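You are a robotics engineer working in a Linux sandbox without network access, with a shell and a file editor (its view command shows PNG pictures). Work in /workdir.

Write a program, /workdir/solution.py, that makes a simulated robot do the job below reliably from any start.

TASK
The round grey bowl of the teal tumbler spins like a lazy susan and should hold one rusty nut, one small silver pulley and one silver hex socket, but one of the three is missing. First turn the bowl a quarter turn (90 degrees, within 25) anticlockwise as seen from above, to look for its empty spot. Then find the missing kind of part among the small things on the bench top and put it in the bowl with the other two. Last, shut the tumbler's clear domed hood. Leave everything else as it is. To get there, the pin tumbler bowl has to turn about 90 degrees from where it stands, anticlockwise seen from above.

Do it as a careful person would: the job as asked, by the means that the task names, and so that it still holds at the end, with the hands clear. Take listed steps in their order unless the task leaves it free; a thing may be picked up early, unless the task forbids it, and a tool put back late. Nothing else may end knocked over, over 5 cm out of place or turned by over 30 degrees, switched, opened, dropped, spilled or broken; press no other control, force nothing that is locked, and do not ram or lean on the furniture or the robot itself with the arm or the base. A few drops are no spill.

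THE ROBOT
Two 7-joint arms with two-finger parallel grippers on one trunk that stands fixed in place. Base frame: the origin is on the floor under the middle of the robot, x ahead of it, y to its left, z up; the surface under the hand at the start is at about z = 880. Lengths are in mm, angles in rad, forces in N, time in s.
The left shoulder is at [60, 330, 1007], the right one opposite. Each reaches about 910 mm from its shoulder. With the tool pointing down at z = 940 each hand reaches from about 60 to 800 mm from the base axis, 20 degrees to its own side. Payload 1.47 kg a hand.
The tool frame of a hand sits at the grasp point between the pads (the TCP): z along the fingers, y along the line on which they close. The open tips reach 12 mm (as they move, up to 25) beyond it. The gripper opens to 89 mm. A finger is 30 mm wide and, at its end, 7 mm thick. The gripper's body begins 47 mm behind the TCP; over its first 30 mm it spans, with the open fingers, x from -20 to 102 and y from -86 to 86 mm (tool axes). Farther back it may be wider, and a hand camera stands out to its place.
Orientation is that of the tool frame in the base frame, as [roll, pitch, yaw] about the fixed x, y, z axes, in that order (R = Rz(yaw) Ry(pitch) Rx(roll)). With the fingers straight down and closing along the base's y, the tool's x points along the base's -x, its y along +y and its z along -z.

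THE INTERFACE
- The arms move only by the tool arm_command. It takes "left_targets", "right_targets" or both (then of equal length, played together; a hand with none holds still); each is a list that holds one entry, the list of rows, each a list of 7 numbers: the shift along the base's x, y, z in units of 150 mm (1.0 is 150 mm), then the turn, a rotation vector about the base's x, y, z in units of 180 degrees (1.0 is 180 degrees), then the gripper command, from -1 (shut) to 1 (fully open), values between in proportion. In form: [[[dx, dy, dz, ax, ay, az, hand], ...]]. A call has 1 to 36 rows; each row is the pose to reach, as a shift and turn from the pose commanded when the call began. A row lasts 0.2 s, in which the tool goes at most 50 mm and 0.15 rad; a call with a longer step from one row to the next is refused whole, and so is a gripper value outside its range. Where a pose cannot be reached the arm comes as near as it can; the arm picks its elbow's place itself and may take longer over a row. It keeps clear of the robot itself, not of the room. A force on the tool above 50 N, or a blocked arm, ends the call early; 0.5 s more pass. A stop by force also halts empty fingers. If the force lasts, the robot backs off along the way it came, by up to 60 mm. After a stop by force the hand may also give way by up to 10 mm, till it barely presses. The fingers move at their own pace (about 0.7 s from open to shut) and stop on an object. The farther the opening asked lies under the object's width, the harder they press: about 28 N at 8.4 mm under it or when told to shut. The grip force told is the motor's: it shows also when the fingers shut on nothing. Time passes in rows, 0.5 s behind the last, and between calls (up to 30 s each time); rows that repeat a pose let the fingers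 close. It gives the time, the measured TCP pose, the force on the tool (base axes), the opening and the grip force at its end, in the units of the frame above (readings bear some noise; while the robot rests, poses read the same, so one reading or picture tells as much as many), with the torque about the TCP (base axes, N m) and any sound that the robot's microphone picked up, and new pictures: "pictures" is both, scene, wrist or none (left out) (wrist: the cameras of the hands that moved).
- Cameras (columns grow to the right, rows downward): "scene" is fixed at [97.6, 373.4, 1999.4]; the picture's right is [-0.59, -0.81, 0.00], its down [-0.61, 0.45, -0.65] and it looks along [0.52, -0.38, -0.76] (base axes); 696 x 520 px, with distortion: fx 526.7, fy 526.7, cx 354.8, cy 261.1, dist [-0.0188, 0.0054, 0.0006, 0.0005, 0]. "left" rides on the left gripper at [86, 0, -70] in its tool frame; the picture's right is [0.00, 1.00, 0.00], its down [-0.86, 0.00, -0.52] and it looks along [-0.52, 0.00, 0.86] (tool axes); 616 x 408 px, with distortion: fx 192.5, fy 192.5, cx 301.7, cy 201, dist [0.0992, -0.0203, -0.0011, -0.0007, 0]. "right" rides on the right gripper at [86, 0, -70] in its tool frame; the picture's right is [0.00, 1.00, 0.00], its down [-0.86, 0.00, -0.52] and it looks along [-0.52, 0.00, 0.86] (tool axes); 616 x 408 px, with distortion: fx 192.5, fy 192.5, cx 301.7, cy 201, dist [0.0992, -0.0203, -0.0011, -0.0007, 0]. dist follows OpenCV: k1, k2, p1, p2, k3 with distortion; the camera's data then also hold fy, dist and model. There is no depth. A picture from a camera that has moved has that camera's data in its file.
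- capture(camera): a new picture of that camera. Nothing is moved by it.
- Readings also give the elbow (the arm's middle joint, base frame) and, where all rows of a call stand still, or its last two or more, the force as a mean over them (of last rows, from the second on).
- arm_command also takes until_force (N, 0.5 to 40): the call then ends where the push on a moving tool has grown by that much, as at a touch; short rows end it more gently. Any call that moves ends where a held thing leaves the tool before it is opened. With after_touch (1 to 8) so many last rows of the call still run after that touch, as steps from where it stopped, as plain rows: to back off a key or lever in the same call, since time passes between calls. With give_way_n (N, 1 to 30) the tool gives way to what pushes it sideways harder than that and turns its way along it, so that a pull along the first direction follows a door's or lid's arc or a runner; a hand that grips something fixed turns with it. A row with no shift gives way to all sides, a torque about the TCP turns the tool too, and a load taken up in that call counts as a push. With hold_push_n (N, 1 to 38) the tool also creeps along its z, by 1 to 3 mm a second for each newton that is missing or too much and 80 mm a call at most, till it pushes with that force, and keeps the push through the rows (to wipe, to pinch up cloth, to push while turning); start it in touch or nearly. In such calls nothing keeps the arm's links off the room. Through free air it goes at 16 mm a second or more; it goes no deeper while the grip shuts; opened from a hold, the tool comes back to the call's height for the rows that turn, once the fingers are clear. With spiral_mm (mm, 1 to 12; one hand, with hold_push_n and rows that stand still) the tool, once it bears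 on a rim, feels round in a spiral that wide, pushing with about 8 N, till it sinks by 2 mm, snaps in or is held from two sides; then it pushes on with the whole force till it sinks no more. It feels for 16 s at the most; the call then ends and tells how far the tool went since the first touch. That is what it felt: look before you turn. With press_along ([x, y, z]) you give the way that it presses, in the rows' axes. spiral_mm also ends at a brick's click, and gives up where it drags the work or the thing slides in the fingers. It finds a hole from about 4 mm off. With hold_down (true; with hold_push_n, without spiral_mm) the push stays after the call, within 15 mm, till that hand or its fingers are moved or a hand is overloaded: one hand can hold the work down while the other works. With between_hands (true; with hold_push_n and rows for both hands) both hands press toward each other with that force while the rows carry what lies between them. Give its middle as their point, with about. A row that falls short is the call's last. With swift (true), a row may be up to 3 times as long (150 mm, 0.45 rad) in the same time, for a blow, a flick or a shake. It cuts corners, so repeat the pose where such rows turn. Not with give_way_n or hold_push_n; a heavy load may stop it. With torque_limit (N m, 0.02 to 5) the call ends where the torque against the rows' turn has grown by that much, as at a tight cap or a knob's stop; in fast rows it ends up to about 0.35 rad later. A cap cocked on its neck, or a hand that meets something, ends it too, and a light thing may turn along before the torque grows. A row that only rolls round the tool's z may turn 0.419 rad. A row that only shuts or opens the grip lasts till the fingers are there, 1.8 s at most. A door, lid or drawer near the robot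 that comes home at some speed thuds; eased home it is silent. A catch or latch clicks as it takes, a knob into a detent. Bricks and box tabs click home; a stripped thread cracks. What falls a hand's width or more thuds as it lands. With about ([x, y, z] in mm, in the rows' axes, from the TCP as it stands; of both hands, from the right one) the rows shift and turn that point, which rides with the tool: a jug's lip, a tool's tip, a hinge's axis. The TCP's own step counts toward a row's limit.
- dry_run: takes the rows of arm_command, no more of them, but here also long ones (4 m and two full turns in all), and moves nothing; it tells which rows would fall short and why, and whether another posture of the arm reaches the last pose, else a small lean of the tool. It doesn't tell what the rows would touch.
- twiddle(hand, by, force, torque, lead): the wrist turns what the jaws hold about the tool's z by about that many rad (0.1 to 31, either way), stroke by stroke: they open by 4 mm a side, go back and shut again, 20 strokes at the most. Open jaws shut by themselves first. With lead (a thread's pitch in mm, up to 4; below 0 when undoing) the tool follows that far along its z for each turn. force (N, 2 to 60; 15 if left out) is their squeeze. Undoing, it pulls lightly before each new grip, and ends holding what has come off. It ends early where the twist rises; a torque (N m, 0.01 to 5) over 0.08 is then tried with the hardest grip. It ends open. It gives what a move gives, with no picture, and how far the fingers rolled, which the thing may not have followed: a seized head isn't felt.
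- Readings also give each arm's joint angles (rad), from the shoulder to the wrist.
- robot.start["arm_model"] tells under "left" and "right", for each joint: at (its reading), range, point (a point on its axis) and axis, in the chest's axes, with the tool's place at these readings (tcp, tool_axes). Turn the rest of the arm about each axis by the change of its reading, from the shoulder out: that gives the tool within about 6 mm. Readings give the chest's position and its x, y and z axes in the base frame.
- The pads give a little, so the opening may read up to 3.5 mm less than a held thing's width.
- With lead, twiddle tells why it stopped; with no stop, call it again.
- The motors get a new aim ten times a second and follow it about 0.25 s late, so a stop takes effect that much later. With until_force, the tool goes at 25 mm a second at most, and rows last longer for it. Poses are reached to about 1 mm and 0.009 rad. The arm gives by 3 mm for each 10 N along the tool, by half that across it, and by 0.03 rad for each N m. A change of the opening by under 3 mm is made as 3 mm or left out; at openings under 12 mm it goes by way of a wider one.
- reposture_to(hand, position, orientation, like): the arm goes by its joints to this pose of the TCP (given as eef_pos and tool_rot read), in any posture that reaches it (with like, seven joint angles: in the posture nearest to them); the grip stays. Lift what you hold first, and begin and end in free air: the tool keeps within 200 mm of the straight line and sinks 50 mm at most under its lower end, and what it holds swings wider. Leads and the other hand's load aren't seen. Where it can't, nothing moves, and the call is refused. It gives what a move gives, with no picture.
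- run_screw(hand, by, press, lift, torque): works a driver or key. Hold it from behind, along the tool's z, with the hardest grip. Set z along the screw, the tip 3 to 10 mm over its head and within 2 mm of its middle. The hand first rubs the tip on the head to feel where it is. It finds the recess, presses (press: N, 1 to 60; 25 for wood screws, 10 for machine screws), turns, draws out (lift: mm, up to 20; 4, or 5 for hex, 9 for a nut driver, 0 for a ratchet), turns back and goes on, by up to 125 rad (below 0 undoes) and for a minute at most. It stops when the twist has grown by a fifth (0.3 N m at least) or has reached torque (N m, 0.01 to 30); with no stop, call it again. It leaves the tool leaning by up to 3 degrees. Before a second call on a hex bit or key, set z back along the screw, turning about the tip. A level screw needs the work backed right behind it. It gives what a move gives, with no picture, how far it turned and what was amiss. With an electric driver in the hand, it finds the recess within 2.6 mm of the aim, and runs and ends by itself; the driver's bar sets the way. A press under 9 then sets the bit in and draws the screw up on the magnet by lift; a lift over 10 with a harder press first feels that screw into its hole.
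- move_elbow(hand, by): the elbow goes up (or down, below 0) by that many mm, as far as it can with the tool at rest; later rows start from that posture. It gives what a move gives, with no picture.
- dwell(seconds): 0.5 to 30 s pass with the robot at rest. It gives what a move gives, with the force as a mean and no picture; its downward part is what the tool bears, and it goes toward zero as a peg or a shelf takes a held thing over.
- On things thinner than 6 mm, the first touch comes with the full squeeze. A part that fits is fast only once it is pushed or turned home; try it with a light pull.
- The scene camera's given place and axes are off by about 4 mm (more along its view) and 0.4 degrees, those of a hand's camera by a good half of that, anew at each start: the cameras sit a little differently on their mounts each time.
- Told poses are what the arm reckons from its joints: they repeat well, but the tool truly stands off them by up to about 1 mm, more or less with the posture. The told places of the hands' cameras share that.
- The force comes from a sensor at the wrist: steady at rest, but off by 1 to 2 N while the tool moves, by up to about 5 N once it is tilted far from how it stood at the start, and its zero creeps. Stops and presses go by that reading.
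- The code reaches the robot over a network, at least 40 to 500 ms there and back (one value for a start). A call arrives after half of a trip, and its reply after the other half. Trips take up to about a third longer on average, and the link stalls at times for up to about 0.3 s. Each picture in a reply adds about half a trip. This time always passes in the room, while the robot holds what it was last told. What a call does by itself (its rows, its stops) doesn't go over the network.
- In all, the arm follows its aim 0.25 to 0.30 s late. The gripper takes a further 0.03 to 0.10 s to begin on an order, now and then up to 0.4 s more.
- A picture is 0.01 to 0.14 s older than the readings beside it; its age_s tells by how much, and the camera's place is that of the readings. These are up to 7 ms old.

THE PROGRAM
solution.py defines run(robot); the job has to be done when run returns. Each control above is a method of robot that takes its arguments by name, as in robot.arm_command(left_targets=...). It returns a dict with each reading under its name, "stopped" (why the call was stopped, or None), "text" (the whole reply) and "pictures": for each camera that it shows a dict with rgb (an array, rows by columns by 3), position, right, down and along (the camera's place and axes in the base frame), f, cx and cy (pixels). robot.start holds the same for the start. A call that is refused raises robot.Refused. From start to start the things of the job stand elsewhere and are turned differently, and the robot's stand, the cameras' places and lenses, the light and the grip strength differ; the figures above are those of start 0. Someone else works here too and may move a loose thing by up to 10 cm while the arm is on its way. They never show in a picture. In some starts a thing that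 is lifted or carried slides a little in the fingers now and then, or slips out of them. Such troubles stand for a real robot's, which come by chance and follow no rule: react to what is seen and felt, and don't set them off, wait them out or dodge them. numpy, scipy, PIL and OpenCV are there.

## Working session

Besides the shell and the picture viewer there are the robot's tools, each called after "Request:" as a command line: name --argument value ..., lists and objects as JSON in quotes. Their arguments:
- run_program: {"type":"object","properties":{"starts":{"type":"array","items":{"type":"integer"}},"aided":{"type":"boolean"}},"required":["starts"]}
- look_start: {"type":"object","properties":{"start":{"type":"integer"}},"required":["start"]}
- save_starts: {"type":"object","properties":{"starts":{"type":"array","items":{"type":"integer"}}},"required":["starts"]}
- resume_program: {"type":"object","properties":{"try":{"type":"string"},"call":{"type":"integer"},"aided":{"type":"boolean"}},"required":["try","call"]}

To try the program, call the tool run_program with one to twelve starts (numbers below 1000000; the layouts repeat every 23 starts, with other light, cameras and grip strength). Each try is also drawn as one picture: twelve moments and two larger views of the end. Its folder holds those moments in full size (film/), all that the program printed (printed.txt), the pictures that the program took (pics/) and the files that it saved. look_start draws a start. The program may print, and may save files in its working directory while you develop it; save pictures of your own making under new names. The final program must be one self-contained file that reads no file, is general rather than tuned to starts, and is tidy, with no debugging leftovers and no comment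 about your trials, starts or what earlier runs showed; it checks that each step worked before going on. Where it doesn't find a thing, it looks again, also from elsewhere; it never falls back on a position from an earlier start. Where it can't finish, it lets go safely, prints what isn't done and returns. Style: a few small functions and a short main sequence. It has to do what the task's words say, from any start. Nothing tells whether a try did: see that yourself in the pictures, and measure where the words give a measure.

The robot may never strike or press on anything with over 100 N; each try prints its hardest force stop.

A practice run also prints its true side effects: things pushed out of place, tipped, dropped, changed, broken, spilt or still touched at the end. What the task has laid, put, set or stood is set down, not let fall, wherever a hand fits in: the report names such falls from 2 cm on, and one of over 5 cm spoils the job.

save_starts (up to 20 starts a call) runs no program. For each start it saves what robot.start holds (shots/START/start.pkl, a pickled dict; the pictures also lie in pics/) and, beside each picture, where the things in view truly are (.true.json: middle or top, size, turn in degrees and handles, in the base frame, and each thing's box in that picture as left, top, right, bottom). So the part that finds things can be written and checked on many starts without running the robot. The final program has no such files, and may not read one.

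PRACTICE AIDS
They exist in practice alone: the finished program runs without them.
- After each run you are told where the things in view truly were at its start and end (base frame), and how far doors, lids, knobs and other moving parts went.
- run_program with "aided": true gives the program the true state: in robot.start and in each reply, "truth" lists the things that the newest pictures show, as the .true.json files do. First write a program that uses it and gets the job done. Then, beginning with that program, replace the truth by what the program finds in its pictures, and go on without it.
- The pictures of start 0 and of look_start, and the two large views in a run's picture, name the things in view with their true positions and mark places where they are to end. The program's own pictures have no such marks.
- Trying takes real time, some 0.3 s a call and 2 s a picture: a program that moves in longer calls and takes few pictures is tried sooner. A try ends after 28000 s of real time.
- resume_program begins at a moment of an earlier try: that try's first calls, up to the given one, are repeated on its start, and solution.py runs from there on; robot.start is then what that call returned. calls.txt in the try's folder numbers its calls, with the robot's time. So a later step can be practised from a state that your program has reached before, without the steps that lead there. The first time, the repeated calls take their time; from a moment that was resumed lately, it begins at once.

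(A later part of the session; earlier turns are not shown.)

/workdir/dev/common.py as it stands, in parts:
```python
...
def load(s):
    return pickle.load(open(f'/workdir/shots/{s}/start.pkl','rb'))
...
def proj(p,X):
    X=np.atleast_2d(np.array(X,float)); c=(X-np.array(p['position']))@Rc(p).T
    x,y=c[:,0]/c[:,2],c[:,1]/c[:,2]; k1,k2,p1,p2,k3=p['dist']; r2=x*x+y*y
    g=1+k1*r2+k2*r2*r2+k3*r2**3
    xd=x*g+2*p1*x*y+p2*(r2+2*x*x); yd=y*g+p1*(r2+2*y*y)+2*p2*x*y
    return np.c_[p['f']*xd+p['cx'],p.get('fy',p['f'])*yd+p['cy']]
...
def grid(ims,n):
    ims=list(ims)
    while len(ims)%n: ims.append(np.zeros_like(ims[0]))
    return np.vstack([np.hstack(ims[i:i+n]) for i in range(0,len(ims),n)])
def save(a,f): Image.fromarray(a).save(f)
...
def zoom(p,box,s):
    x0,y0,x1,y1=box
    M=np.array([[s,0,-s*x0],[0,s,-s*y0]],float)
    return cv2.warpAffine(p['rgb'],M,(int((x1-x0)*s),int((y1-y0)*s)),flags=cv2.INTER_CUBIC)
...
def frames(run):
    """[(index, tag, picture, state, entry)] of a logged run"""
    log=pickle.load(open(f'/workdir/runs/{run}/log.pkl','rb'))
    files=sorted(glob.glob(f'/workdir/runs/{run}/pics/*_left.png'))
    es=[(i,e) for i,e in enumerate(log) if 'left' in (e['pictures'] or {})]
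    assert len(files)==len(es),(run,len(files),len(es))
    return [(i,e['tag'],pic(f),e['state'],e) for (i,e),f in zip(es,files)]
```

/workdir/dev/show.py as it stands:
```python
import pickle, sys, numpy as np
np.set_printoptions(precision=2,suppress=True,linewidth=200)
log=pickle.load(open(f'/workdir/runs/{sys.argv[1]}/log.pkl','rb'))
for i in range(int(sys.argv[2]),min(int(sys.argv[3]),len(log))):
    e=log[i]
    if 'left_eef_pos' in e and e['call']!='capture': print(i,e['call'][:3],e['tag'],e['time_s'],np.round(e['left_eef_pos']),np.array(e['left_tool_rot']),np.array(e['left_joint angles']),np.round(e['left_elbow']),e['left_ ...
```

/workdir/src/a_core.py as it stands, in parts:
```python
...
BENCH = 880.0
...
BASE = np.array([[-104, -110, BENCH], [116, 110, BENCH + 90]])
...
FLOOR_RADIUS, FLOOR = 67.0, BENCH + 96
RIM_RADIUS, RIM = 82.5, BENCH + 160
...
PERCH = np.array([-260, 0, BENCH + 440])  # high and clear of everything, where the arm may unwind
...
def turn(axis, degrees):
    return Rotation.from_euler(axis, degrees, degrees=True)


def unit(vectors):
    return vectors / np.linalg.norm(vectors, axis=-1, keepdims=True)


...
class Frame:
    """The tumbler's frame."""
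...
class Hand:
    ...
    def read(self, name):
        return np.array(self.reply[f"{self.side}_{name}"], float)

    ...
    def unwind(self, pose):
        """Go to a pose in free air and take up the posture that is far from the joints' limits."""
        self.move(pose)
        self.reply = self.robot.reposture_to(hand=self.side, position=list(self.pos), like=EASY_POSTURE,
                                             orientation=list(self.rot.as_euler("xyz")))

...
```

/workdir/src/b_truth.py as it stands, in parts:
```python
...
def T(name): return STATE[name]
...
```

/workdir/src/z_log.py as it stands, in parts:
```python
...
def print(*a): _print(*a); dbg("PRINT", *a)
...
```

```bash
cd /workdir && python dev/show.py 010_start24 134 144; python dev/show.py 010_start34 126 132;  python dev/show.py 010_start43 122 128; python - <<'E'
import pickle
log=pickle.load(open('runs/010_start24/log.pkl','rb')); print(log[138]['stopped']); print({k:v for k,v in log[138].items() if k.startswith('left')})
log=pickle.load(open('runs/010_start27/log.pkl','rb')); print(log[137]['stopped']); print({k:v for k,v in log[137].items() if k.startswith('left')})
print(log[0]['arm_model']['left']['range'])
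E
sed -n 136,142p runs/010_start24/calls.txt | cut -c1-300
```

```text
134 arm grasp 250.0 [340.  93. 910.] [-3.14 -0.17  0.98] [ 0.24 -0.29  0.53  2.47 -0.04  0.95  1.75] [  16.  314. 1301.] 25.1 [0.3, 0.4, 0.7] 
135 arm grasp 252.1 [340.  92. 960.] [-3.14 -0.17  0.98] [ 0.25 -0.36  0.5   2.38 -0.    1.1   1.7 ] [  -4.  320. 1298.] 25.1 [0.1, 0.5, 0.0] 
136 arm grasp 255.9 [ 414.  130. 1100.] [-3.14 -0.17  0.98] [ 0.16 -0.26  0.39  1.92 -0.07  1.46  1.52] [  28.  315. 1303.] 25.1 [0.1, 0.8, -0.2] 
137 arm grasp 261.0 [ 622.  148. 1100.] [-3.14 -0.18  1.15] [ 0.15  0.46  0.36  1.08 -0.34  1.64  1.61] [ 229.  285. 1248.] 25.1 [-0.2, -1.0, -0.2] 
138 arm grasp 262.5 [ 622.  148. 1094.] [ 3.14 -0.18  1.15] [ 0.15  0.45  0.36  1.11 -0.33  1.61  1.61] [ 228.  286. 1249.] 25.1 [-0.4, -0.6, -0.2] stopped in row 3 (left hand): the force on the tool changed by as much
139 arm grasp 263.6 [ 622.  148. 1099.] [-3.14 -0.18  1.15] [ 0.15  0.46  0.36  1.08 -0.34  1.64  1.61] [ 230.  285. 1247.] 25.1 [-0.4, -1.5, -1.5] 
140 arm grasp 265.6 [ 622.  146. 1146.] [-3.13 -0.17  1.15] [ 0.25  0.61  0.33  0.7  -0.37  1.87  1.56] [ 257.  263. 1220.] 25.1 [-0.5, -5.2, -5.7] 
141 arm grasp 270.6 [ 414.  131. 1100.] [-3.14 -0.17  1.15] [ 0.18 -0.24  0.37  1.9  -0.08  1.49  1.7 ] [  36.  315. 1303.] 25.1 [0.2, 0.2, -0.3] 
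142 arm bowl 273.6 [ 494.  130. 1110.] [ 3.13 -0.78  0.  ] [ 0.3  -0.47  0.2   2.38 -0.49  0.57  0.84] [ -27.  346. 1291.] 88.4 [0.0, 0.7, 0.1] 
127 arm grasp 217.1 [467. 260. 910.] [ 3.14 -0.17 -0.73] [ 0.64 -0.24 -0.5   2.48 -0.02  0.73 -0.58] [  56.  365. 1303.] 24.8 [0.0, 0.2, 0.6] 
128 arm grasp 219.0 [467. 261. 961.] [ 3.14 -0.17 -0.73] [ 0.62 -0.32 -0.47  2.4  -0.06  0.89 -0.54] [  36.  377. 1300.] 24.8 [0.4, 0.2, -0.3] 
129 arm grasp 223.9 [ 514.  130. 1100.] [ 3.14 -0.17 -0.73] [ 0.72 -0.08 -0.31  1.79  0.04  1.26 -0.34] [  91.  325. 1303.] 24.8 [0.0, 0.1, -0.3] 
130 arm grasp 230.3 [ 688.  146. 1100.] [ 3.14 -0.17  0.77] [ 0.43  0.82 -0.28  0.49  0.06  1.76  1.02] [ 293.  241. 1170.] 24.8 [0.1, 0.0, -0.6] 
131 arm grasp 231.2 [ 688.  147. 1102.] [ 3.14 -0.17  0.77] [ 0.42  0.84 -0.27  0.44  0.06  1.78  1.02] [ 296.  241. 1165.] 24.8 [0.3, 0.2, -0.3] 
123 arm grasp 254.3 [424. 279. 911.] [ 3.14 -0.17 -0.56] [ 0.63 -0.44 -0.53  2.63 -0.21  0.75 -0.28] [   9.  400. 1292.] 24.8 [0.1, -0.2, 0.6] 
124 arm grasp 256.5 [423. 279. 960.] [ 3.14 -0.17 -0.56] [ 0.62 -0.52 -0.48  2.54 -0.21  0.92 -0.27] [ -11.  410. 1285.] 24.8 [0.3, -0.4, -0.4] 
125 arm grasp 262.6 [ 514.   81. 1101.] [ 3.14 -0.17 -0.56] [ 0.81 -0.01 -0.31  1.71  0.01  1.26 -0.06] [ 105.  306. 1300.] 24.8 [0.0, -0.2, -0.1] 
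126 arm grasp 267.9 [ 688.   98. 1100.] [ 3.14 -0.17  0.31] [ 0.45  0.92 -0.29  0.31  0.14  1.78  0.63] [ 304.  230. 1144.] 24.8 [-0.1, -0.6, 0.2] 
127 arm grasp 268.9 [ 687.   99. 1104.] [ 3.14 -0.18  0.31] [ 0.46  0.89 -0.29  0.35  0.13  1.76  0.63] [ 300.  230. 1152.] 24.8 [0.5, -0.1, -0.3] 
stopped in row 3 (left hand): the force on the tool changed by as much as was asked; the commanded pose now lies on the row's line, as far along as the tool got
{'left_eef_pos': [621.5, 148.2, 1094.4], 'left_tool_rot': [3.141, -0.178, 1.15], 'left_wrist_force': [-0.4, -0.6, -0.2], 'left_ft_torque': [0.03, -0.04, -0.01], 'left_grip_width': 25.1, 'left_grasp_force': 28.1, 'left_joint angles': [0.15, 0.454, 0.361, 1.107, -0.333, 1.614, 1.614], 'left_elbow': [228.0, 286.1, 1248.9], "left joints allow a turn about the tool's z of": [4.887, -1.571]}
stopped in row 3 (left hand): the force on the tool changed by as much as was asked; the commanded pose now lies on the row's line, as far along as the tool got
{'left_eef_pos': [621.8, 147.9, 1094.6], 'left_tool_rot': [-3.138, -0.176, 1.148], 'left_wrist_force': [0.0, -1.8, -1.1], 'left_ft_torque': [0.09, 0.03, -0.06], 'left_grip_width': 24.8, 'left_grasp_force': 28.0, 'left_joint angles': [0.443, 0.44, -0.084, 1.103, -0.141, 1.593, 1.513], 'left_elbow': [218.0, 260.1, 1250.1], "left joints allow a turn about the tool's z of": [4.712, -1.571]}
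[[-3.05433, 3.05433], [-2.02458, 2.05949], [-3.05433, 3.05433], [-0.05236, 3.15905], [-3.05433, 3.05433], [-1.65806, 3.10669], [-3.05433, 3.05433]]
136 255.9 s arm_command
137 261.0 s arm_command
138 262.5 s arm_command
139 263.6 s arm_command
140 265.6 s arm_command
141 270.6 s arm_command
142 273.6 s arm_command
```

```bash
cd /workdir
cat > dev/t_edges.py <<'E'
import sys; sys.path.insert(0,'dev')
from common import *
fr=frames('010_start27'); ims=[]
for tag in ('tumbler','bowl'):
    i,t,p,st,e=[f for f in fr if f[1]==tag][-1 if tag=='tumbler' else 0]
    B=np.array(st['pin tumbler bowl']['centre'])*[1,1,0]
    box=(202,60,402,260); s=4.5
    im=zoom(p,box,s)
    a=np.linspace(0,2*np.pi,60)
    pts=[np.c_[r*np.cos(a),r*np.sin(a),np.full(60,z)] for r,z in((82.5,1040),(67,976))]
    L=lambda a,b:np.linspace(a,b,12)
    pts+=[L((-104,-110,970),(-104,110,970)),L((-104,-110,880),(-104,110,880)),L((-104,-110,970),(104,-110,970)),L((-104,110,970),(104,110,970)),L((104,110,970),(104,110,1101)),L((104,-110,970),(104,-110,1101)),L((104,-110,1101),(104,110,1101))]
    for u,v in (proj(p,np.vstack(pts)+B)-box[:2])*s: cv2.circle(im,(int(round(u)),int(round(v))),1,(255,0,255),-1)
    ims.append(im)
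save(np.hstack(ims),'/tmp/m.png')
E
python dev/t_edges.py
```

```text
(no output)
```

View /tmp/m.png

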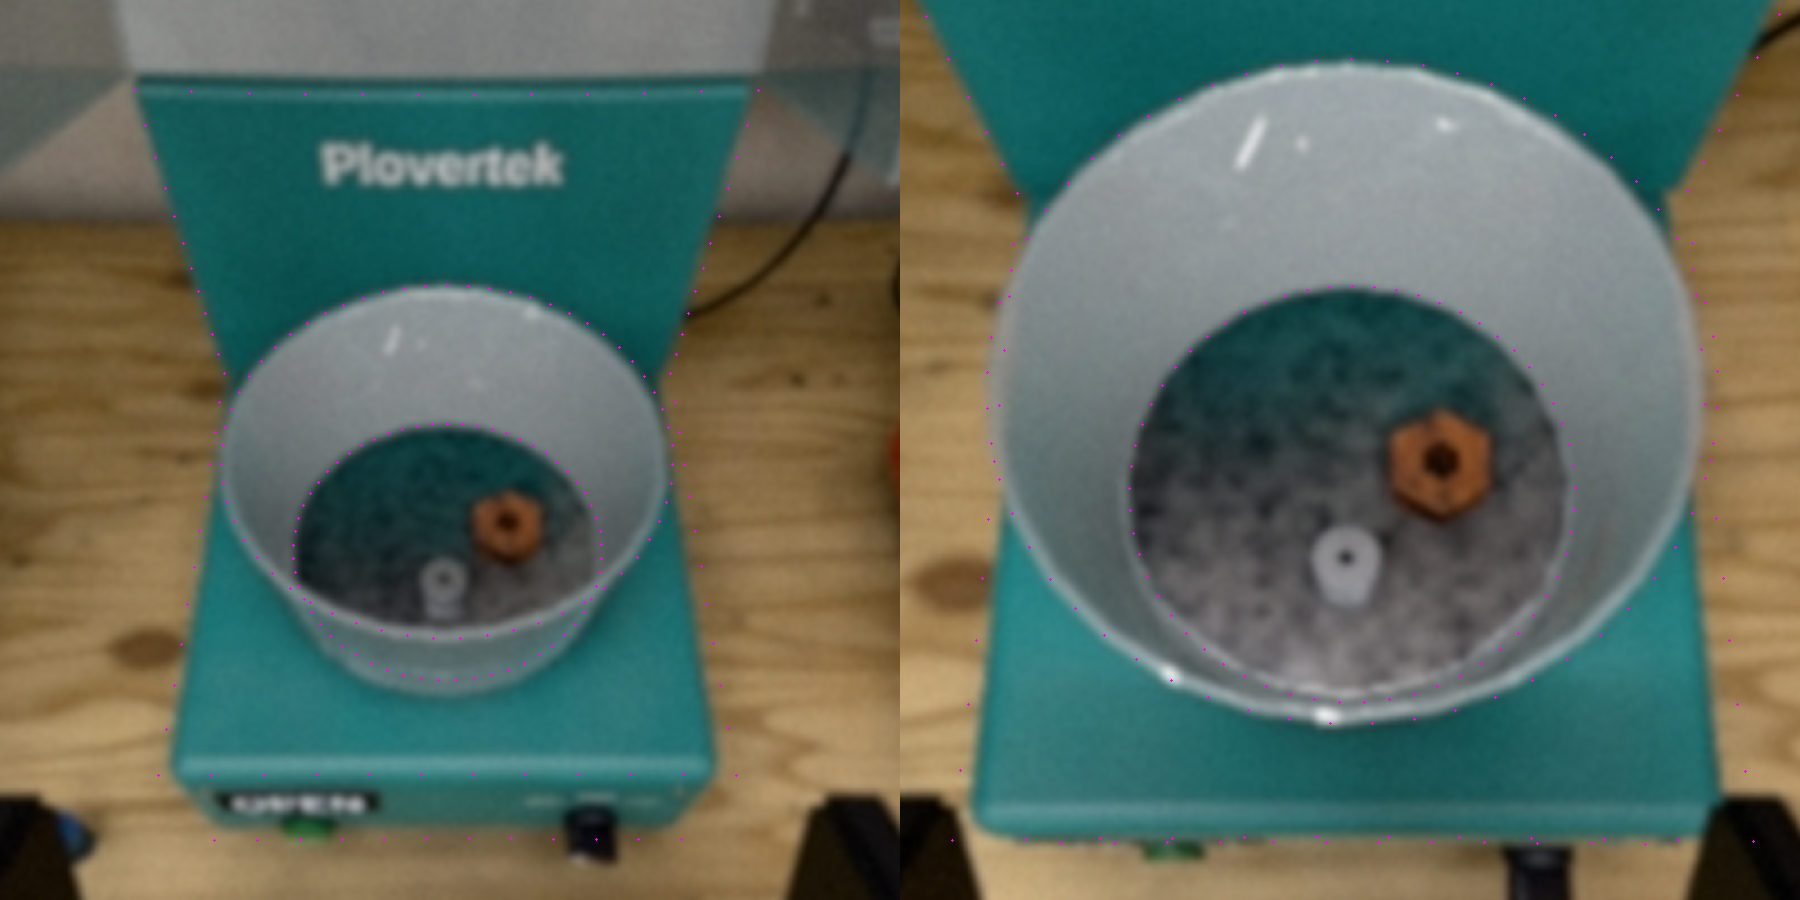

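```bash
cd /workdir && cat > src/b1_view.py <<'E'


class View:
    """A picture from the hand's camera, in which points of the room can be looked up."""

    def __init__(self, picture, hand):
        self.rgb = picture["rgb"].astype(np.float32)
        self.axes = np.array([picture[axis] for axis in ("right", "down", "along")])
        self.position = picture["position"] + hand.camera_shift @ self.axes
        self.focus = np.array([picture["f"], picture["fy"]])
        self.middle = np.array([picture["cx"], picture["cy"]])
        self.distortion = picture["dist"]
        self.clear = self.beside(hand)

    def pixels(self, points):
        x, y, z = np.moveaxis((points - self.position) @ self.axes.T, -1, 0)
        x, y = np.clip([x, y] / np.maximum(z, 1e-3), -1.8, 1.8)
        k1, k2, p1, p2, k3 = self.distortion
        r2 = x * x + y * y
        gain = 1 + r2 * (k1 + r2 * (k2 + r2 * k3)) + 2 * (p1 * y + p2 * x)
        return np.stack([x * gain + p2 * r2, y * gain + p1 * r2], axis=-1) * self.focus + self.middle

    def beside(self, hand):
        """The pixels that the hand itself leaves free."""
        clear = np.ones(self.rgb.shape[:2], np.uint8)
        pad = hand.opening / 2
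        finger = [(pad - 1, 27), (pad + 9, 27), (pad + 16, -5), (75 + pad / 2, -45), (90, -65), (0, -65), (0, -42), (pad - 1, -35)]
        for side, x in product((1, -1), (-16, 0, 16)):
            outline = self.pixels(hand.pos + hand.rot.apply([(x, side * y, z) for y, z in finger]))
            cv2.fillPoly(clear, [outline.round().astype(np.int32)], 0)
        return clear

    def sample(self, image, pixels):
        """The image's values at the pixels; NaN where they are outside it or hidden by the hand."""
        image = np.where(self.clear.reshape(self.clear.shape + (1,) * (image.ndim - 2)), image, np.nan)
        flat = np.resize(pixels, (pixels.size // 4096 + 1, 2048, 2)).astype(np.float32)
        values = cv2.remap(image.astype(np.float32), flat, None, cv2.INTER_LINEAR, borderValue=[np.nan] * 4)
        return values.reshape(-1, *image.shape[2:])[:pixels.size // 2].reshape(pixels.shape[:-1] + image.shape[2:])

    def at(self, image, points):
        return self.sample(image, self.pixels(points))

    def contrast(self, lines):
        """The mean step in colour across lines, which are rows of points."""
        pixels = self.pixels(lines)
        across = unit(np.gradient(pixels, axis=-2))[..., ::-1] * [1, -1]
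        image = cv2.GaussianBlur(self.rgb, (0, 0), 0.7)
        step = np.linalg.norm(self.sample(image, pixels + across) - self.sample(image, pixels - across), axis=-1)
        return np.sqrt(np.nan_to_num(step)).mean(axis=-1)


def circle(radius, height, count=48):
    return turn("z", np.linspace(0, 360, count, endpoint=False)[:, None]).apply([radius, 0, height])


def placed(points, frames):
    """Points of the tumbler for each row of x, y and yaw."""
    axes = turn("z", frames[:, 2:]).as_matrix()
    return points @ axes.transpose(0, 2, 1) + frames[:, None] * [1, 1, 0]


def lattice(middle, reach, count):
    return middle + np.array(list(product(*(np.linspace(-r, r, n) for r, n in np.broadcast(reach, count)))))


def spot_tumbler(view):
    """The tumbler's rough frame, from the outline of its teal body; None if it is not in view."""
    red, green, blue = np.moveaxis(view.rgb, -1, 0)
    teal = (np.minimum(green, blue) > 1.4 * red + 10) & (blue < 1.3 * green)
    body = [(-97, y, BASE[1, 2]) for y in range(-90, 91, 30)] + [(103, y, z) for y in (-100, 100) for z in (1030, 1060, 1090)]
    around = [(x, y, BENCH) for x, y in [(-120, 0), (-120, 30), (-120, 95), (-120, -95), (-90, 150), (-90, -150)]]
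    around += [(103, y, z) for y in (-120, 120) for z in (1030, 1060, 1090)]
    frames = lattice([700, 130, 0], [350, 500, 30], [89, 126, 5])
    score = sum(sign * np.nan_to_num(view.at(teal, placed(np.array(points), frames))).mean(axis=1)
                for sign, points in ((1, body), (-1, around)))
    return (Frame(*frames[np.argmax(score)]) if score.max() > 0.7 else None), score.max()


def fit_tumbler(views, rough):
    """The frame near a rough one in which the bowl's and the body's edges fit the views best."""
    edges = [circle(RIM_RADIUS, RIM), circle(FLOOR_RADIUS, FLOOR)]
    edges += [np.linspace((104, y, 1010), (104, y, 1095), 12) for y in (-109, 109)]
    edges += [np.linspace((-95, y, 968), (-50, y, 968), 12) for y in (-105, 105)]
    best = np.array([*rough.origin[:2], rough.yaw])
    for reach, count in (([16, 16, 12], [17, 17, 13]), ([2, 2, 2], 9), ([0.5, 0.5, 0.5], 7)):
        frames = lattice(best, reach, count)
        score = sum(view.contrast(placed(edge, frames)) * len(edge) for view in views for edge in edges)
        best = frames[np.argmax(score)]
    return Frame(*best), score.max() / len(views) / sum(map(len, edges))
E
cat > dev/rig.py <<'E'
import sys, os, types, time; sys.path.insert(0,'/workdir/dev')
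from common import *
np.set_printoptions(precision=1,suppress=True,linewidth=200)
def build(*names):
    m=types.ModuleType('S'); m.dbg=lambda *a:None; m.TAG=['']
    exec(compile(''.join(open(f'/workdir/src/{n}.py').read() for n in names),'S','exec'),m.__dict__); return m
def entries(run):
    """[(tag, picture, state, fake hand)]"""
    log=pickle.load(open(f'/workdir/runs/{run}/log.pkl','rb')); out=[]
    for i,t,p,st,e in frames(run):
        j=i
        while 'left_eef_pos' not in log[j]: j-=1
        h=types.SimpleNamespace(pos=np.array(log[j]['left_eef_pos']),rot=Rotation.from_euler('xyz',log[j]['left_tool_rot']),opening=log[j]['left_grip_width'],camera_shift=np.zeros(3))
        out.append((t,p,st,h))
    return out
RUNS=[r for r in sorted(os.listdir('/workdir/runs')) if r[:3] in('009','010')]
def Bof(st): return np.array(st['pin tumbler bowl']['centre'])*[1,1,0]
E
cat > dev/t_fit.py <<'E'
from rig import *
S=build('a_core','b1_view')
for r in RUNS:
    E=entries(r); B=Bof(E[3][2]); out=[]
    t0=time.time()
    for tag in('first','cal','tumbler'):
        for t,p,st,h in [e for e in E if e[0]==tag][:1]:
            f,sc=S.spot_tumbler(S.View(p,h)); out.append(f"{tag} {None if f is None else (f.origin-B)[:2]} {f and f.yaw} {sc:.2f}")
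    print(r,' | '.join(out),round(time.time()-t0,1)); out=[]
    for tag in('cal','tumbler','bowl'):
        for t,p,st,h in [e for e in E if e[0]==tag][-2:]:
            f,sc=S.fit_tumbler([S.View(p,h)],S.Frame(B[0]+7,B[1]-5,4)); out.append(f"{tag[0]} {(f.origin-B)[:2]} {f.yaw:.1f} {sc:.1f}")
    print('     ',' | '.join(out))
ims=[]
for t,p,st,h in [[e for e in E if e[0]==tag][0] for tag in('first','bowl','near')]:
    v=S.View(p,h); a=p['rgb'].copy(); a[v.clear==0,2]=200; ims.append(a)
save(grid(ims,3),'/tmp/m.png')
E
python dev/t_fit.py
```

```text
009_start28 cal None None 0.69 | tumbler [-9.5 -2. ] 0.0 1.00 0.3
      c [-9.   0.3] 0.5 6.6 | t [-6.   0.7] -0.2 7.3 | t [-6.5  0.7] -0.2 7.3 | b [-7.3  1. ] -1.3 5.1 | b [-7.2 -0.3] -0.7 5.2
009_start31 cal None None 0.69 | tumbler [-3.8  0. ] 0.0 1.00 0.2
      c [ 0.7 -1.2] 0.0 6.8 | t [ 1.8 -0.7] 0.0 8.1 | t [ 2.  -0.5] 0.0 8.0 | b [ 0.3 -1.3] -0.7 6.0 | b [ 0.2 -1.3] -0.7 5.9
009_start32 cal [-3.8  2. ] 0.0 0.85 | tumbler [-3.8  2. ] 0.0 1.00 0.3
      c [-8.7  1.2] -1.3 6.5 | t [-7.  2.] -0.8 6.7 | t [-6.   1.3] -1.0 6.9 | b [-7.5  2.3] -2.5 5.0 | b [-6.8  0.8] -1.7 4.7
009_start34 cal None None 0.69 | tumbler [-6. -4.] 0.0 1.00 0.2
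      c [-6.3 -1.5] 0.2 7.0 | t [-6.  -1.2] 0.5 7.7 | t [-5.8 -1.3] 0.5 8.0 | b [-6.2 -2. ] 0.0 5.7 | b [-4.7 -3.3] 1.0 5.6
009_start38 cal [-9.5 -4. ] 0.0 0.85 | tumbler [-9.5 -4. ] 0.0 1.00 0.2
      c [-4.3 -1.7] -0.5 7.9 | t [-5.3 -1. ] -0.3 8.4 | t [-5.3 -1.2] -0.5 8.3 | b [-4.8 -2.2] 0.0 6.2 | b [-3.7 -1.2] -0.2 6.1
009_start43 cal [-6. -2.] 0.0 0.85 | tumbler [-6. -2.] 0.0 1.00 0.2
      c [-7.5 -3.2] -0.5 7.4 | t [-7.7 -3. ] -0.5 7.6 | t [-5.5 -3.2] -0.3 7.9 | b [-7.8 -2.8] -1.0 5.1 | b [-6.8 -2.7] -1.0 5.5
009_start45 cal [-3.8  0. ] 0.0 0.85 | tumbler [-3.8  0. ] 0.0 1.00 0.2
      c [-4.7  2.3] -0.3 6.9 | t [-2.8  3.3] -0.2 7.5 | t [-2.5  2.7] -0.2 7.6 | b [-4.3  2. ] -1.2 5.2 | b [-4.2  2. ] -1.3 5.4
010_start24 first [-9.5  4. ] 0.0 1.00 | cal None None 0.69 | tumbler [-1.5  4. ] 0.0 1.00 0.4
      c [-2.   5.7] -0.2 6.7 | t [-1.8  5.5] 0.0 7.9 | t [-1.5  5.3] 0.2 7.7 | b [-1.   6.2] -0.2 5.6 | b [-1.2  6.3] -0.3 5.6
010_start27 first [-9.5  4. ] 0.0 1.00 | cal None None 0.69 | tumbler [-1.5  4. ] 0.0 1.00 0.3
      c [-1.   1.5] 0.0 6.5 | t [-2.   1.3] 0.0 7.3 | t [-1.8  1.5] 0.0 6.8 | b [-0.5  1.5] 0.0 6.0 | b [-0.2  1.3] 0.2 5.8
010_start34 first [-14.   4.] 0.0 1.00 | cal None None 0.69 | tumbler [-6. -4.] 0.0 1.00 0.3
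      c [-5.3 -0.8] 0.2 6.9 | t [-6.  -1.3] 0.3 7.8 | t [-5.7 -1.2] 0.5 8.1 | b [-5.3 -2.3] 0.7 6.0
010_start43 first [-14.  -2.] 0.0 1.00 | cal [-6. -2.] 0.0 0.85 | tumbler [-6. -2.] 0.0 1.00 0.3
      c [-7.3 -2.8] -0.7 7.2 | t [-7.2 -2. ] -0.5 7.5 | t [-7.  -2.7] -0.3 7.8 | b [-7.  -4.5] -0.3 5.1
```

View /tmp/m.png

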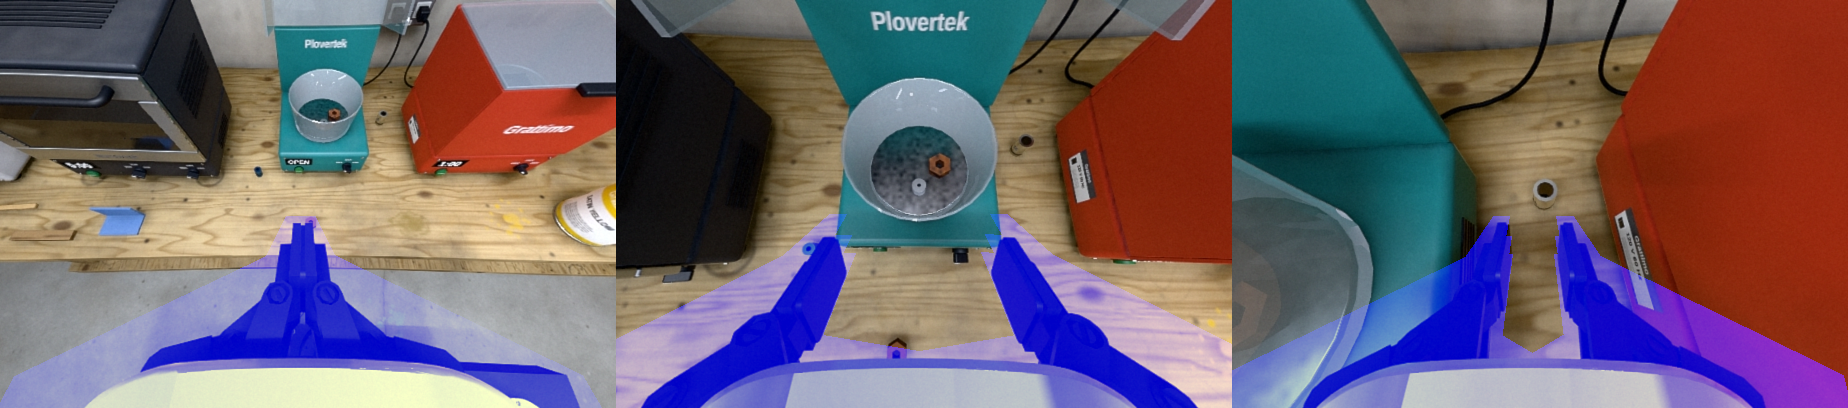

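```bash
cd /workdir && cat > dev/t_tip.py <<'E'
from rig import *
S=build('a_core','b1_view')
ims=[]
for r in RUNS:
    E=entries(r); B=Bof(E[3][2])
    t,p,st,h=[e for e in E if e[0]=='cal'][0]
    v=S.View(p,h)
    pts=h.pos+h.rot.apply([(15,y,z) for y in(-7,0,7) for z in(24.7,10)])
    c=v.pixels(pts[2]); box=(c[0]-22,c[1]-12,c[0]+22,c[1]+32); s=7
    im=zoom(p,box,s); im=(255*(im/255.)**0.6).astype(np.uint8)
    for u,w in (v.pixels(pts)-box[:2])*s: cv2.circle(im,(int(round(u)),int(round(w))),2,(255,0,255),-1)
    cv2.putText(im,r[4:],(5,20),0,0.6,(255,0,0),2); ims.append(im)
    print(r,h.rot.inv().apply(p['position']-h.pos),np.round(h.rot.inv().apply(p['along']),3),round(p['f'],1),p['cx'],p['cy'],h.opening)
save(grid(ims,6),'/tmp/m.png')
E
python dev/t_tip.py
```

```text
009_start28 [ 84.9   0.  -69.7] [-0.5  0.   0.9] 192.5 301.7 201.0 0.0
009_start31 [ 85.8   0.4 -69.1] [-0.5  0.   0.9] 192.5 301.7 201.0 0.0
009_start32 [ 85.1  -0.3 -69.8] [-0.5 -0.   0.9] 192.5 301.7 201.0 0.0
009_start34 [ 83.7   1.  -68.9] [-0.5 -0.   0.9] 192.5 301.7 201.0 0.0
009_start38 [ 84.    0.3 -70.4] [-0.5 -0.   0.9] 192.5 301.7 201.0 0.0
009_start43 [ 84.9   0.6 -69.9] [-0.5  0.   0.9] 192.5 301.7 201.0 0.0
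009_start45 [ 84.8   0.8 -70. ] [-0.5  0.   0.9] 192.5 301.7 201.0 0.0
010_start24 [ 84.5  -0.2 -69.8] [-0.5  0.   0.9] 192.5 301.7 201.0 0.0
010_start27 [ 84.8   0.7 -69.1] [-0.5 -0.   0.9] 192.5 301.7 201.0 0.0
010_start34 [ 84.2   0.4 -69.9] [-0.5 -0.   0.9] 192.5 301.7 201.0 0.0
010_start43 [ 84.9   0.5 -69.9] [-0.5  0.   0.9] 192.5 301.7 201.0 0.0
```

View /tmp/m.png

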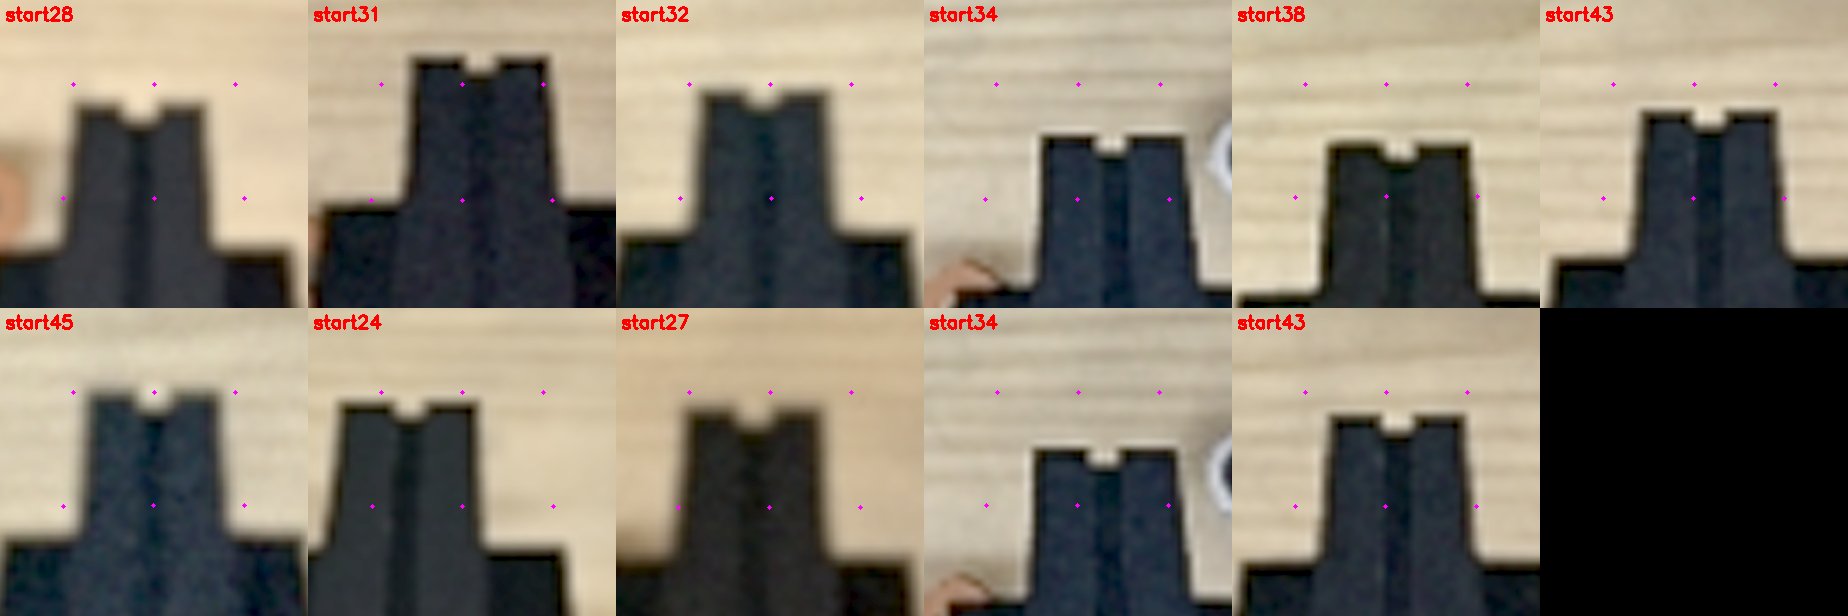

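```bash
cd /workdir && cat > dev/t_tip2.py <<'E'
from rig import *
ims=[]
for r in RUNS[1:8:3]:
    E=entries(r)
    ps=[e for e in E if e[0] in('tumbler','bowl')][:3]
    print([e[3].opening for e in E if e[0] in('tumbler','bowl')])
    p=dict(ps[0][1]); p['rgb']=np.max([e[1]['rgb'] for e in ps],axis=0)
    for box in((160,215,250,305),(355,215,445,305)):
        im=zoom(p,box,5); im=(255*(im/255.)**0.6).astype(np.uint8)
        for u in range(box[0],box[2],5):
            for v in range(box[1],box[3],5):
                if u%10==0 and v%10==0: cv2.circle(im,((u-box[0])*5,(v-box[1])*5),1,(255,0,255),-1)
        ims.append(im)
save(grid(ims,4),'/tmp/m.png')
log=pickle.load(open('runs/010_start24/log.pkl','rb')); e=log[0]
R=Rotation.from_euler('xyz',e['left_tool_rot']); p=e['pictures']['left']
np.set_printoptions(precision=4)
print(R.inv().apply(np.array(p['position'])-e['left_eef_pos']),R.inv().apply([p['right'],p['down'],p['along']]))
print([k for k in log[5]], log[5]['call'])
E
python dev/t_tip2.py
```

```text
[88.8, 88.8, 88.8, 88.8, 88.5, 88.8, 88.8, 88.8, 88.8]
[88.9, 88.9, 88.9, 88.9, 88.5, 88.5, 88.5, 88.9, 88.5, 88.9]
[88.8, 88.8, 88.8, 88.4]
[ 86.4004  -0.1342 -69.3001] [[-0.0005  1.      0.0017]
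 [-0.8553  0.0005 -0.5183]
 [-0.5183 -0.0017  0.8553]]
['stopped', 'taken', 'truth', 'call', 'tag', 'opts', 'state', 'pictures'] capture
```

View /tmp/m.png

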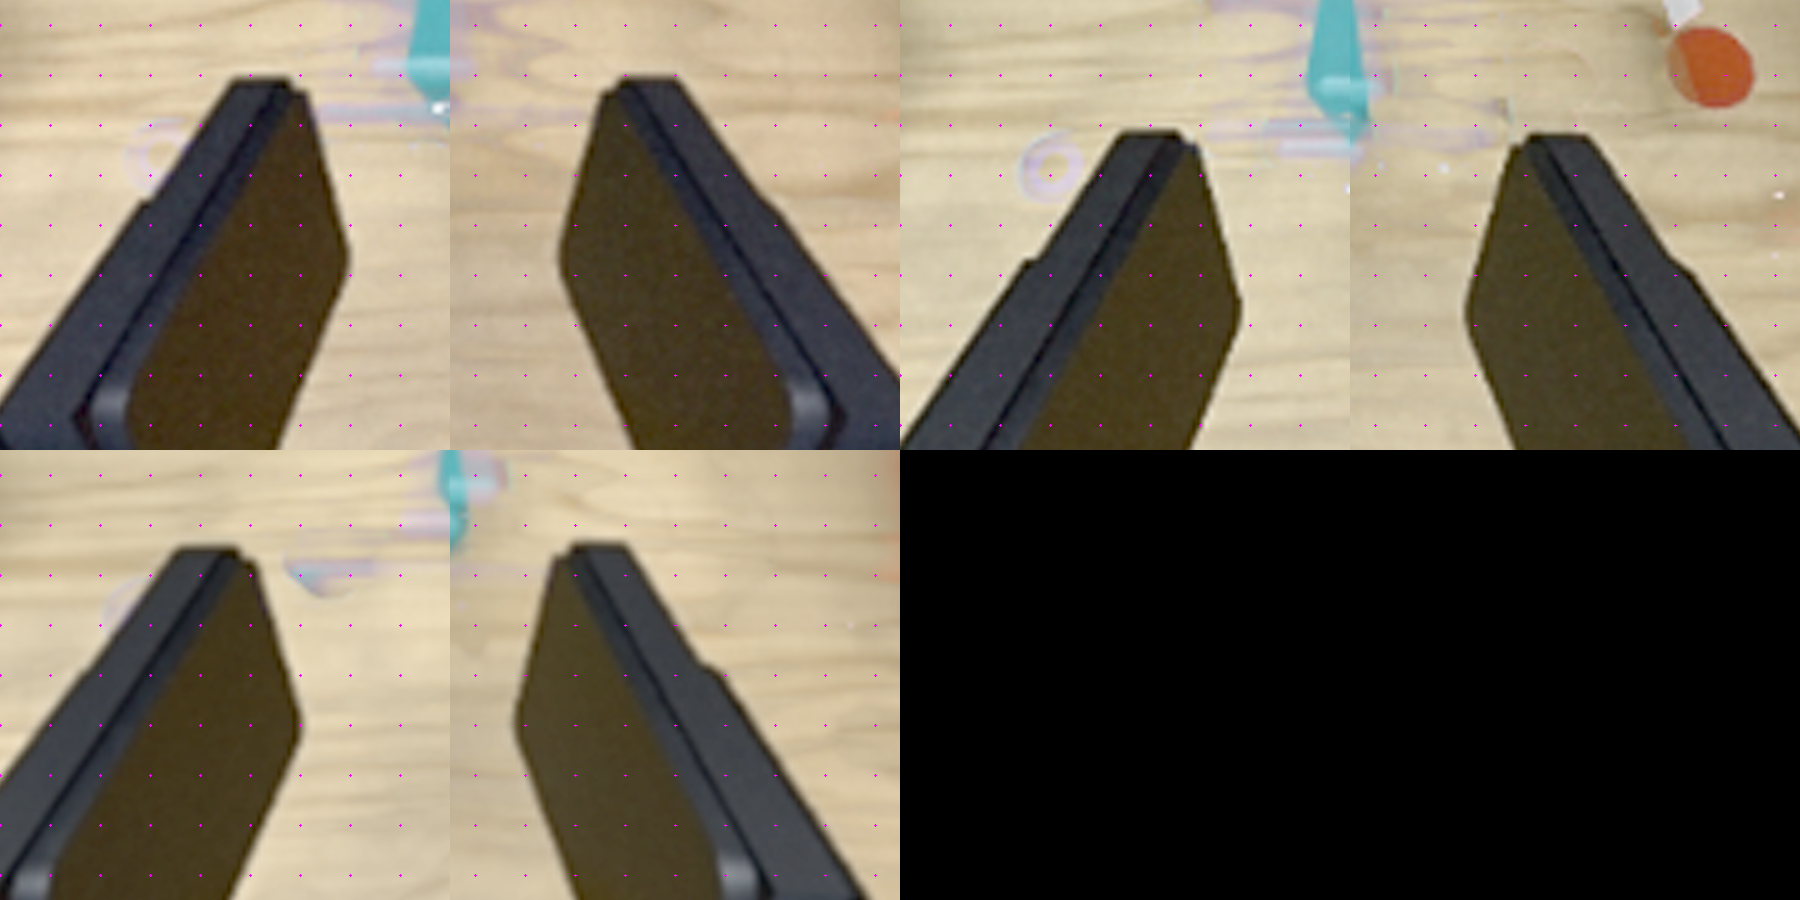

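```bash
cd /workdir && python - <<'E'
p='dev/rig.py'; s=open(p).read()
a=s.index("        h=types"); b=s.index("        out.append((t,p,st,h))")
s=s[:a]+'''        rot=Rotation.from_matrix(Rc(p).T@MA); pos=p['position']-rot.apply(MP)
        h=types.SimpleNamespace(pos=pos,rot=rot,opening=log[j]['left_grip_width'],camera_shift=np.zeros(3))
        h.measured=lambda h=h:(h.pos,h.rot); h.read=lambda n,h=h:h.opening
'''+s[b:]
s=s.replace("def entries","MP=np.array([86.2,0,-69.6]); MA=np.array([[0,1,0],[-0.8553,0,-0.5181],[-0.5181,0,0.8553]])\ndef entries")
open(p,'w').write(s)
import pickle,glob,numpy as np
from scipy.spatial.transform import Rotation
o=[]
for f in glob.glob('shots/*/start.pkl'):
    e=pickle.load(open(f,'rb')); R=Rotation.from_euler('xyz',e['left_tool_rot']); p=e['pictures']['left']
    o.append(np.r_[R.inv().apply(np.array(p['position'])-e['left_eef_pos']),R.inv().apply([p['right'],p['down'],p['along']]).ravel()])
np.set_printoptions(precision=4,suppress=True); print(np.mean(o,0),np.std(o,0))
E
```

```text
[ 85.6194   0.011  -69.3778   0.0001   1.      -0.0005  -0.8558  -0.0002
  -0.5173  -0.5173   0.0005   0.8558] [0.4453 0.481  0.2341 0.001  0.     0.001  0.0006 0.0011 0.001  0.001
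 0.0009 0.0006]
```

```bash
cd /workdir && sed -i 's/MP=np.array(\[86.2,0,-69.6\]); MA=.*/MP=np.array([85.6,0,-69.4]); MA=np.array([[0,1,0],[-0.8558,0,-0.5173],[-0.5173,0,0.8558]])/' dev/rig.py && cat > dev/t_cal.py <<'E'
from rig import *
S=build('a_core','b1_view')
def cal(views,hands,X=14,Z=12,Y0=44.5,Y1=51.5,XP=13,ZP=11):
    lines=[((X,Y0+2.5,Z),(X,Y1-1,Z)),((X,Y1,Z-1.5),(X,Y1,Z-11)),((XP-3,Y0,ZP),(-XP+4,Y0,ZP)),((-XP,Y0,ZP-4),(-XP,Y0,ZP-28))]
    best=np.zeros(3)
    for reach,count in((9,19),(1,9)):
        sh=S.lattice(best,reach,count); sc=0
        for v,h in zip(views,hands):
            for a,b in lines:
                for side in(1,-1):
                    sc=sc+v.contrast(h.pos+h.rot.apply(np.linspace(a,b,8)*[1,side,1])-(sh@v.axes)[:,None])
        best=sh[np.argmax(sc)]
    return best,sc.max()/8/len(views)
D={}
for r in RUNS[:9]:
    E=entries(r); es=[e for e in E if e[0] in('tumbler','bowl')][:3]
    vs=[S.View(e[1],e[3]) for e in es]
    for v in vs: v.clear[:]=1
    D[r]=(E,vs,[e[3] for e in es])
if __name__=='__main__':
    P=dict(X=14,Z=12,Y1=51.5,XP=13,ZP=11)
    def total(P): return np.mean([cal(D[r][1][:1],D[r][2][:1],**P)[1] for r in list(D)[:9:2]])
    cur=total(P); print(cur)
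    for st in(1,0.5):
        for k in('X','Y1','XP','ZP','X'):
            for d in(st,-st):
                while True:
                    Q=dict(P); Q[k]+=d; t=total(Q)
                    if t>cur: P,cur=Q,t
                    else: break
        print(P,cur)
    for r,(E,vs,hs) in D.items():
        sh,sc=cal(vs,hs,**P); B=Bof(E[3][2]); out=[]
        for tag in('cal','tumbler','bowl'):
            for t,p,st,h in [e for e in E if e[0]==tag][-2:]:
                h.camera_shift=sh
                f,_=S.fit_tumbler([S.View(p,h)],S.Frame(B[0]+7,B[1]-5,4)); out.append(f"{tag[0]} {(f.origin-B)[:2]} {f.yaw:.1f}")
        print(r[4:],sh,round(sc,1),' | '.join(out))
E
time python dev/t_cal.py
```

```text
7.461596
{'X': 13, 'Z': 12, 'Y1': 52.5, 'XP': 15, 'ZP': 14} 8.285456
{'X': 12.5, 'Z': 12, 'Y1': 52.5, 'XP': 15.5, 'ZP': 14} 8.342766
start28 [1. 1. 1.] 9.7 c [-11.3  -0.7] 0.5 | t [-7.7 -0.5] -0.3 | t [-8.5 -0.7] -0.3 | b [-8.7 -1.8] -1.0 | b [-9.2 -1.7] -1.0
start31 [0.5 0.5 0.5] 4.7 c [-1.  -1.3] 0.2 | t [ 1.  -1.2] 0.0 | t [ 1.2 -1. ] 0.0 | b [-0.3 -1.3] -1.0 | b [-0.7 -1.7] -0.8
start32 [0.2 0.2 0.2] 8.1 c [-9.2  0.7] -1.3 | t [-7.3  1.8] -0.7 | t [-6.5  1. ] -1.2 | b [-8.   0.5] -2.0 | b [-7.5  3.3] -2.8
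start34 [-1.2 -1.2 -1.2] 6.2 c [-3.5  0.7] 0.3 | t [-3.8  0.3] 0.3 | t [-4.  0.] 0.5 | b [-2.8 -0.2] 0.3 | b [-2.2 -0.3] 0.3
start38 [-0.2 -0.2 -0.2] 6.5 c [-3.8 -1.5] -0.5 | t [-4.8 -0.5] -0.3 | t [-5. -1.] -0.3 | b [-3.7 -0.8] -0.3 | b [-3.5 -0.7] -0.3
start43 [0. 0. 0.] 9.4 c [-7.5 -3.2] -0.5 | t [-7.7 -3. ] -0.5 | t [-5.5 -3.2] -0.3 | b [-7.3 -3.8] -0.7 | b [-6.8 -2.7] -1.0
start45 [1.2 1.2 1.2] 9.0 c [-6.7  1.3] -0.2 | t [-4.5  1.7] -0.2 | t [-4.2  1.3] -0.3 | b [-6.3 -0.5] -1.0 | b [-6.2 -1.2] -1.0
start24 [3.2 3.2 3.2] 8.0 c [-9.8  3. ] -0.2 | t [-8.2  2.5] -0.3 | t [-8.7  1.7] -0.2 | b [-8.5 -0.5] -0.7 | b [-8.8 -0.8] -0.5
start27 [1.8 1.8 1.8] 8.4 c [-4.5 -0.5] -0.2 | t [-5.  -0.3] -0.2 | t [-4.7 -0.3] 0.0 | b [-2.8 -1.2] 0.0 | b [-2.5 -2. ] 0.5
real	0m29.556s
user	0m24.265s
sys	0m5.085s
```

```bash
cd /workdir && sed -i 's/for r, n in np.broadcast(reach, count)/for _, r, n in np.broadcast(middle, reach, count)/' src/b1_view.py && time python dev/t_cal.py
```

```text
10.144224
{'X': 16, 'Z': 12, 'Y1': 52.5, 'XP': 12, 'ZP': 11} 11.481001
{'X': 16.5, 'Z': 12, 'Y1': 52.5, 'XP': 12, 'ZP': 11.5} 11.516846
start28 [ 1.2 -2.2 -3. ] 11.7 c [-3.3 -1. ] 0.2 | t [-2.2 -0.5] -0.2 | t [-2.8 -0.2] -0.2 | b [-0.3 -1. ] 0.0 | b [-1.3 -0.7] 0.0
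start31 [-1.   1.2 -1.2] 12.6 c [ 0.2 -0.2] 0.0 | t [1.  0.2] 0.0 | t [1.  0.7] -0.2 | b [1.8 0.3] 0.0 | b [ 1.  -0.3] 0.0
start32 [ 0.2 -1.2 -6. ] 11.2 c [-1.8  1.3] -0.5 | t [-1.8  1.8] -0.3 | t [-1.8  1.8] -0.3 | b [-0.3  1.3] -0.3 | b [0.2 1.3] -0.3
start34 [-2.2 -4.2  0.5] 12.6 c [-1.5  1. ] 0.3 | t [-0.5  1.2] 0.5 | t [-0.5  1. ] 0.5 | b [-1.5  0.2] 0.0 | b [1.2 0.3] 0.5
start38 [-0.8 -4.2  1. ] 12.6 c [-0.2 -1. ] -0.3 | t [0. 0.] -0.5 | t [-0.3 -0.2] -0.3 | b [ 0.5 -0.3] -0.3 | b [ 0.7 -0.2] -0.3
start43 [-0.5 -2.8 -2.5] 13.0 c [-1.2 -2.5] 0.0 | t [-1. -2.] -0.2 | t [-1.5 -2. ] -0.3 | b [-2.2 -2.2] -0.5 | b [-0.5 -2.3] 0.0
start45 [ 1.  -0.2 -3.5] 11.8 c [-1.   1.5] -0.2 | t [-1.8  2.2] -0.2 | t [-1.3  1.8] -0.2 | b [0.  1.5] -0.3 | b [0.3 1. ] -0.3
start24 [ 4.5 -0.8 -0.8] 12.3 c [-0.5  1. ] -0.2 | t [-0.2  1.2] 0.0 | t [-0.3  0.8] 0.2 | b [-0.3  0.2] 0.0 | b [-0.2  0. ] 0.2
start27 [ 1.8 -2.   1.2] 10.8 c [ 0.2 -0.3] 0.0 | t [ 0.  -0.3] -0.2 | t [ 0.3 -0.3] 0.0 | b [ 1.5 -0.3] 0.0 | b [ 1.3 -0.7] 0.0
real	0m38.970s
user	0m30.993s
sys	0m8.201s
```

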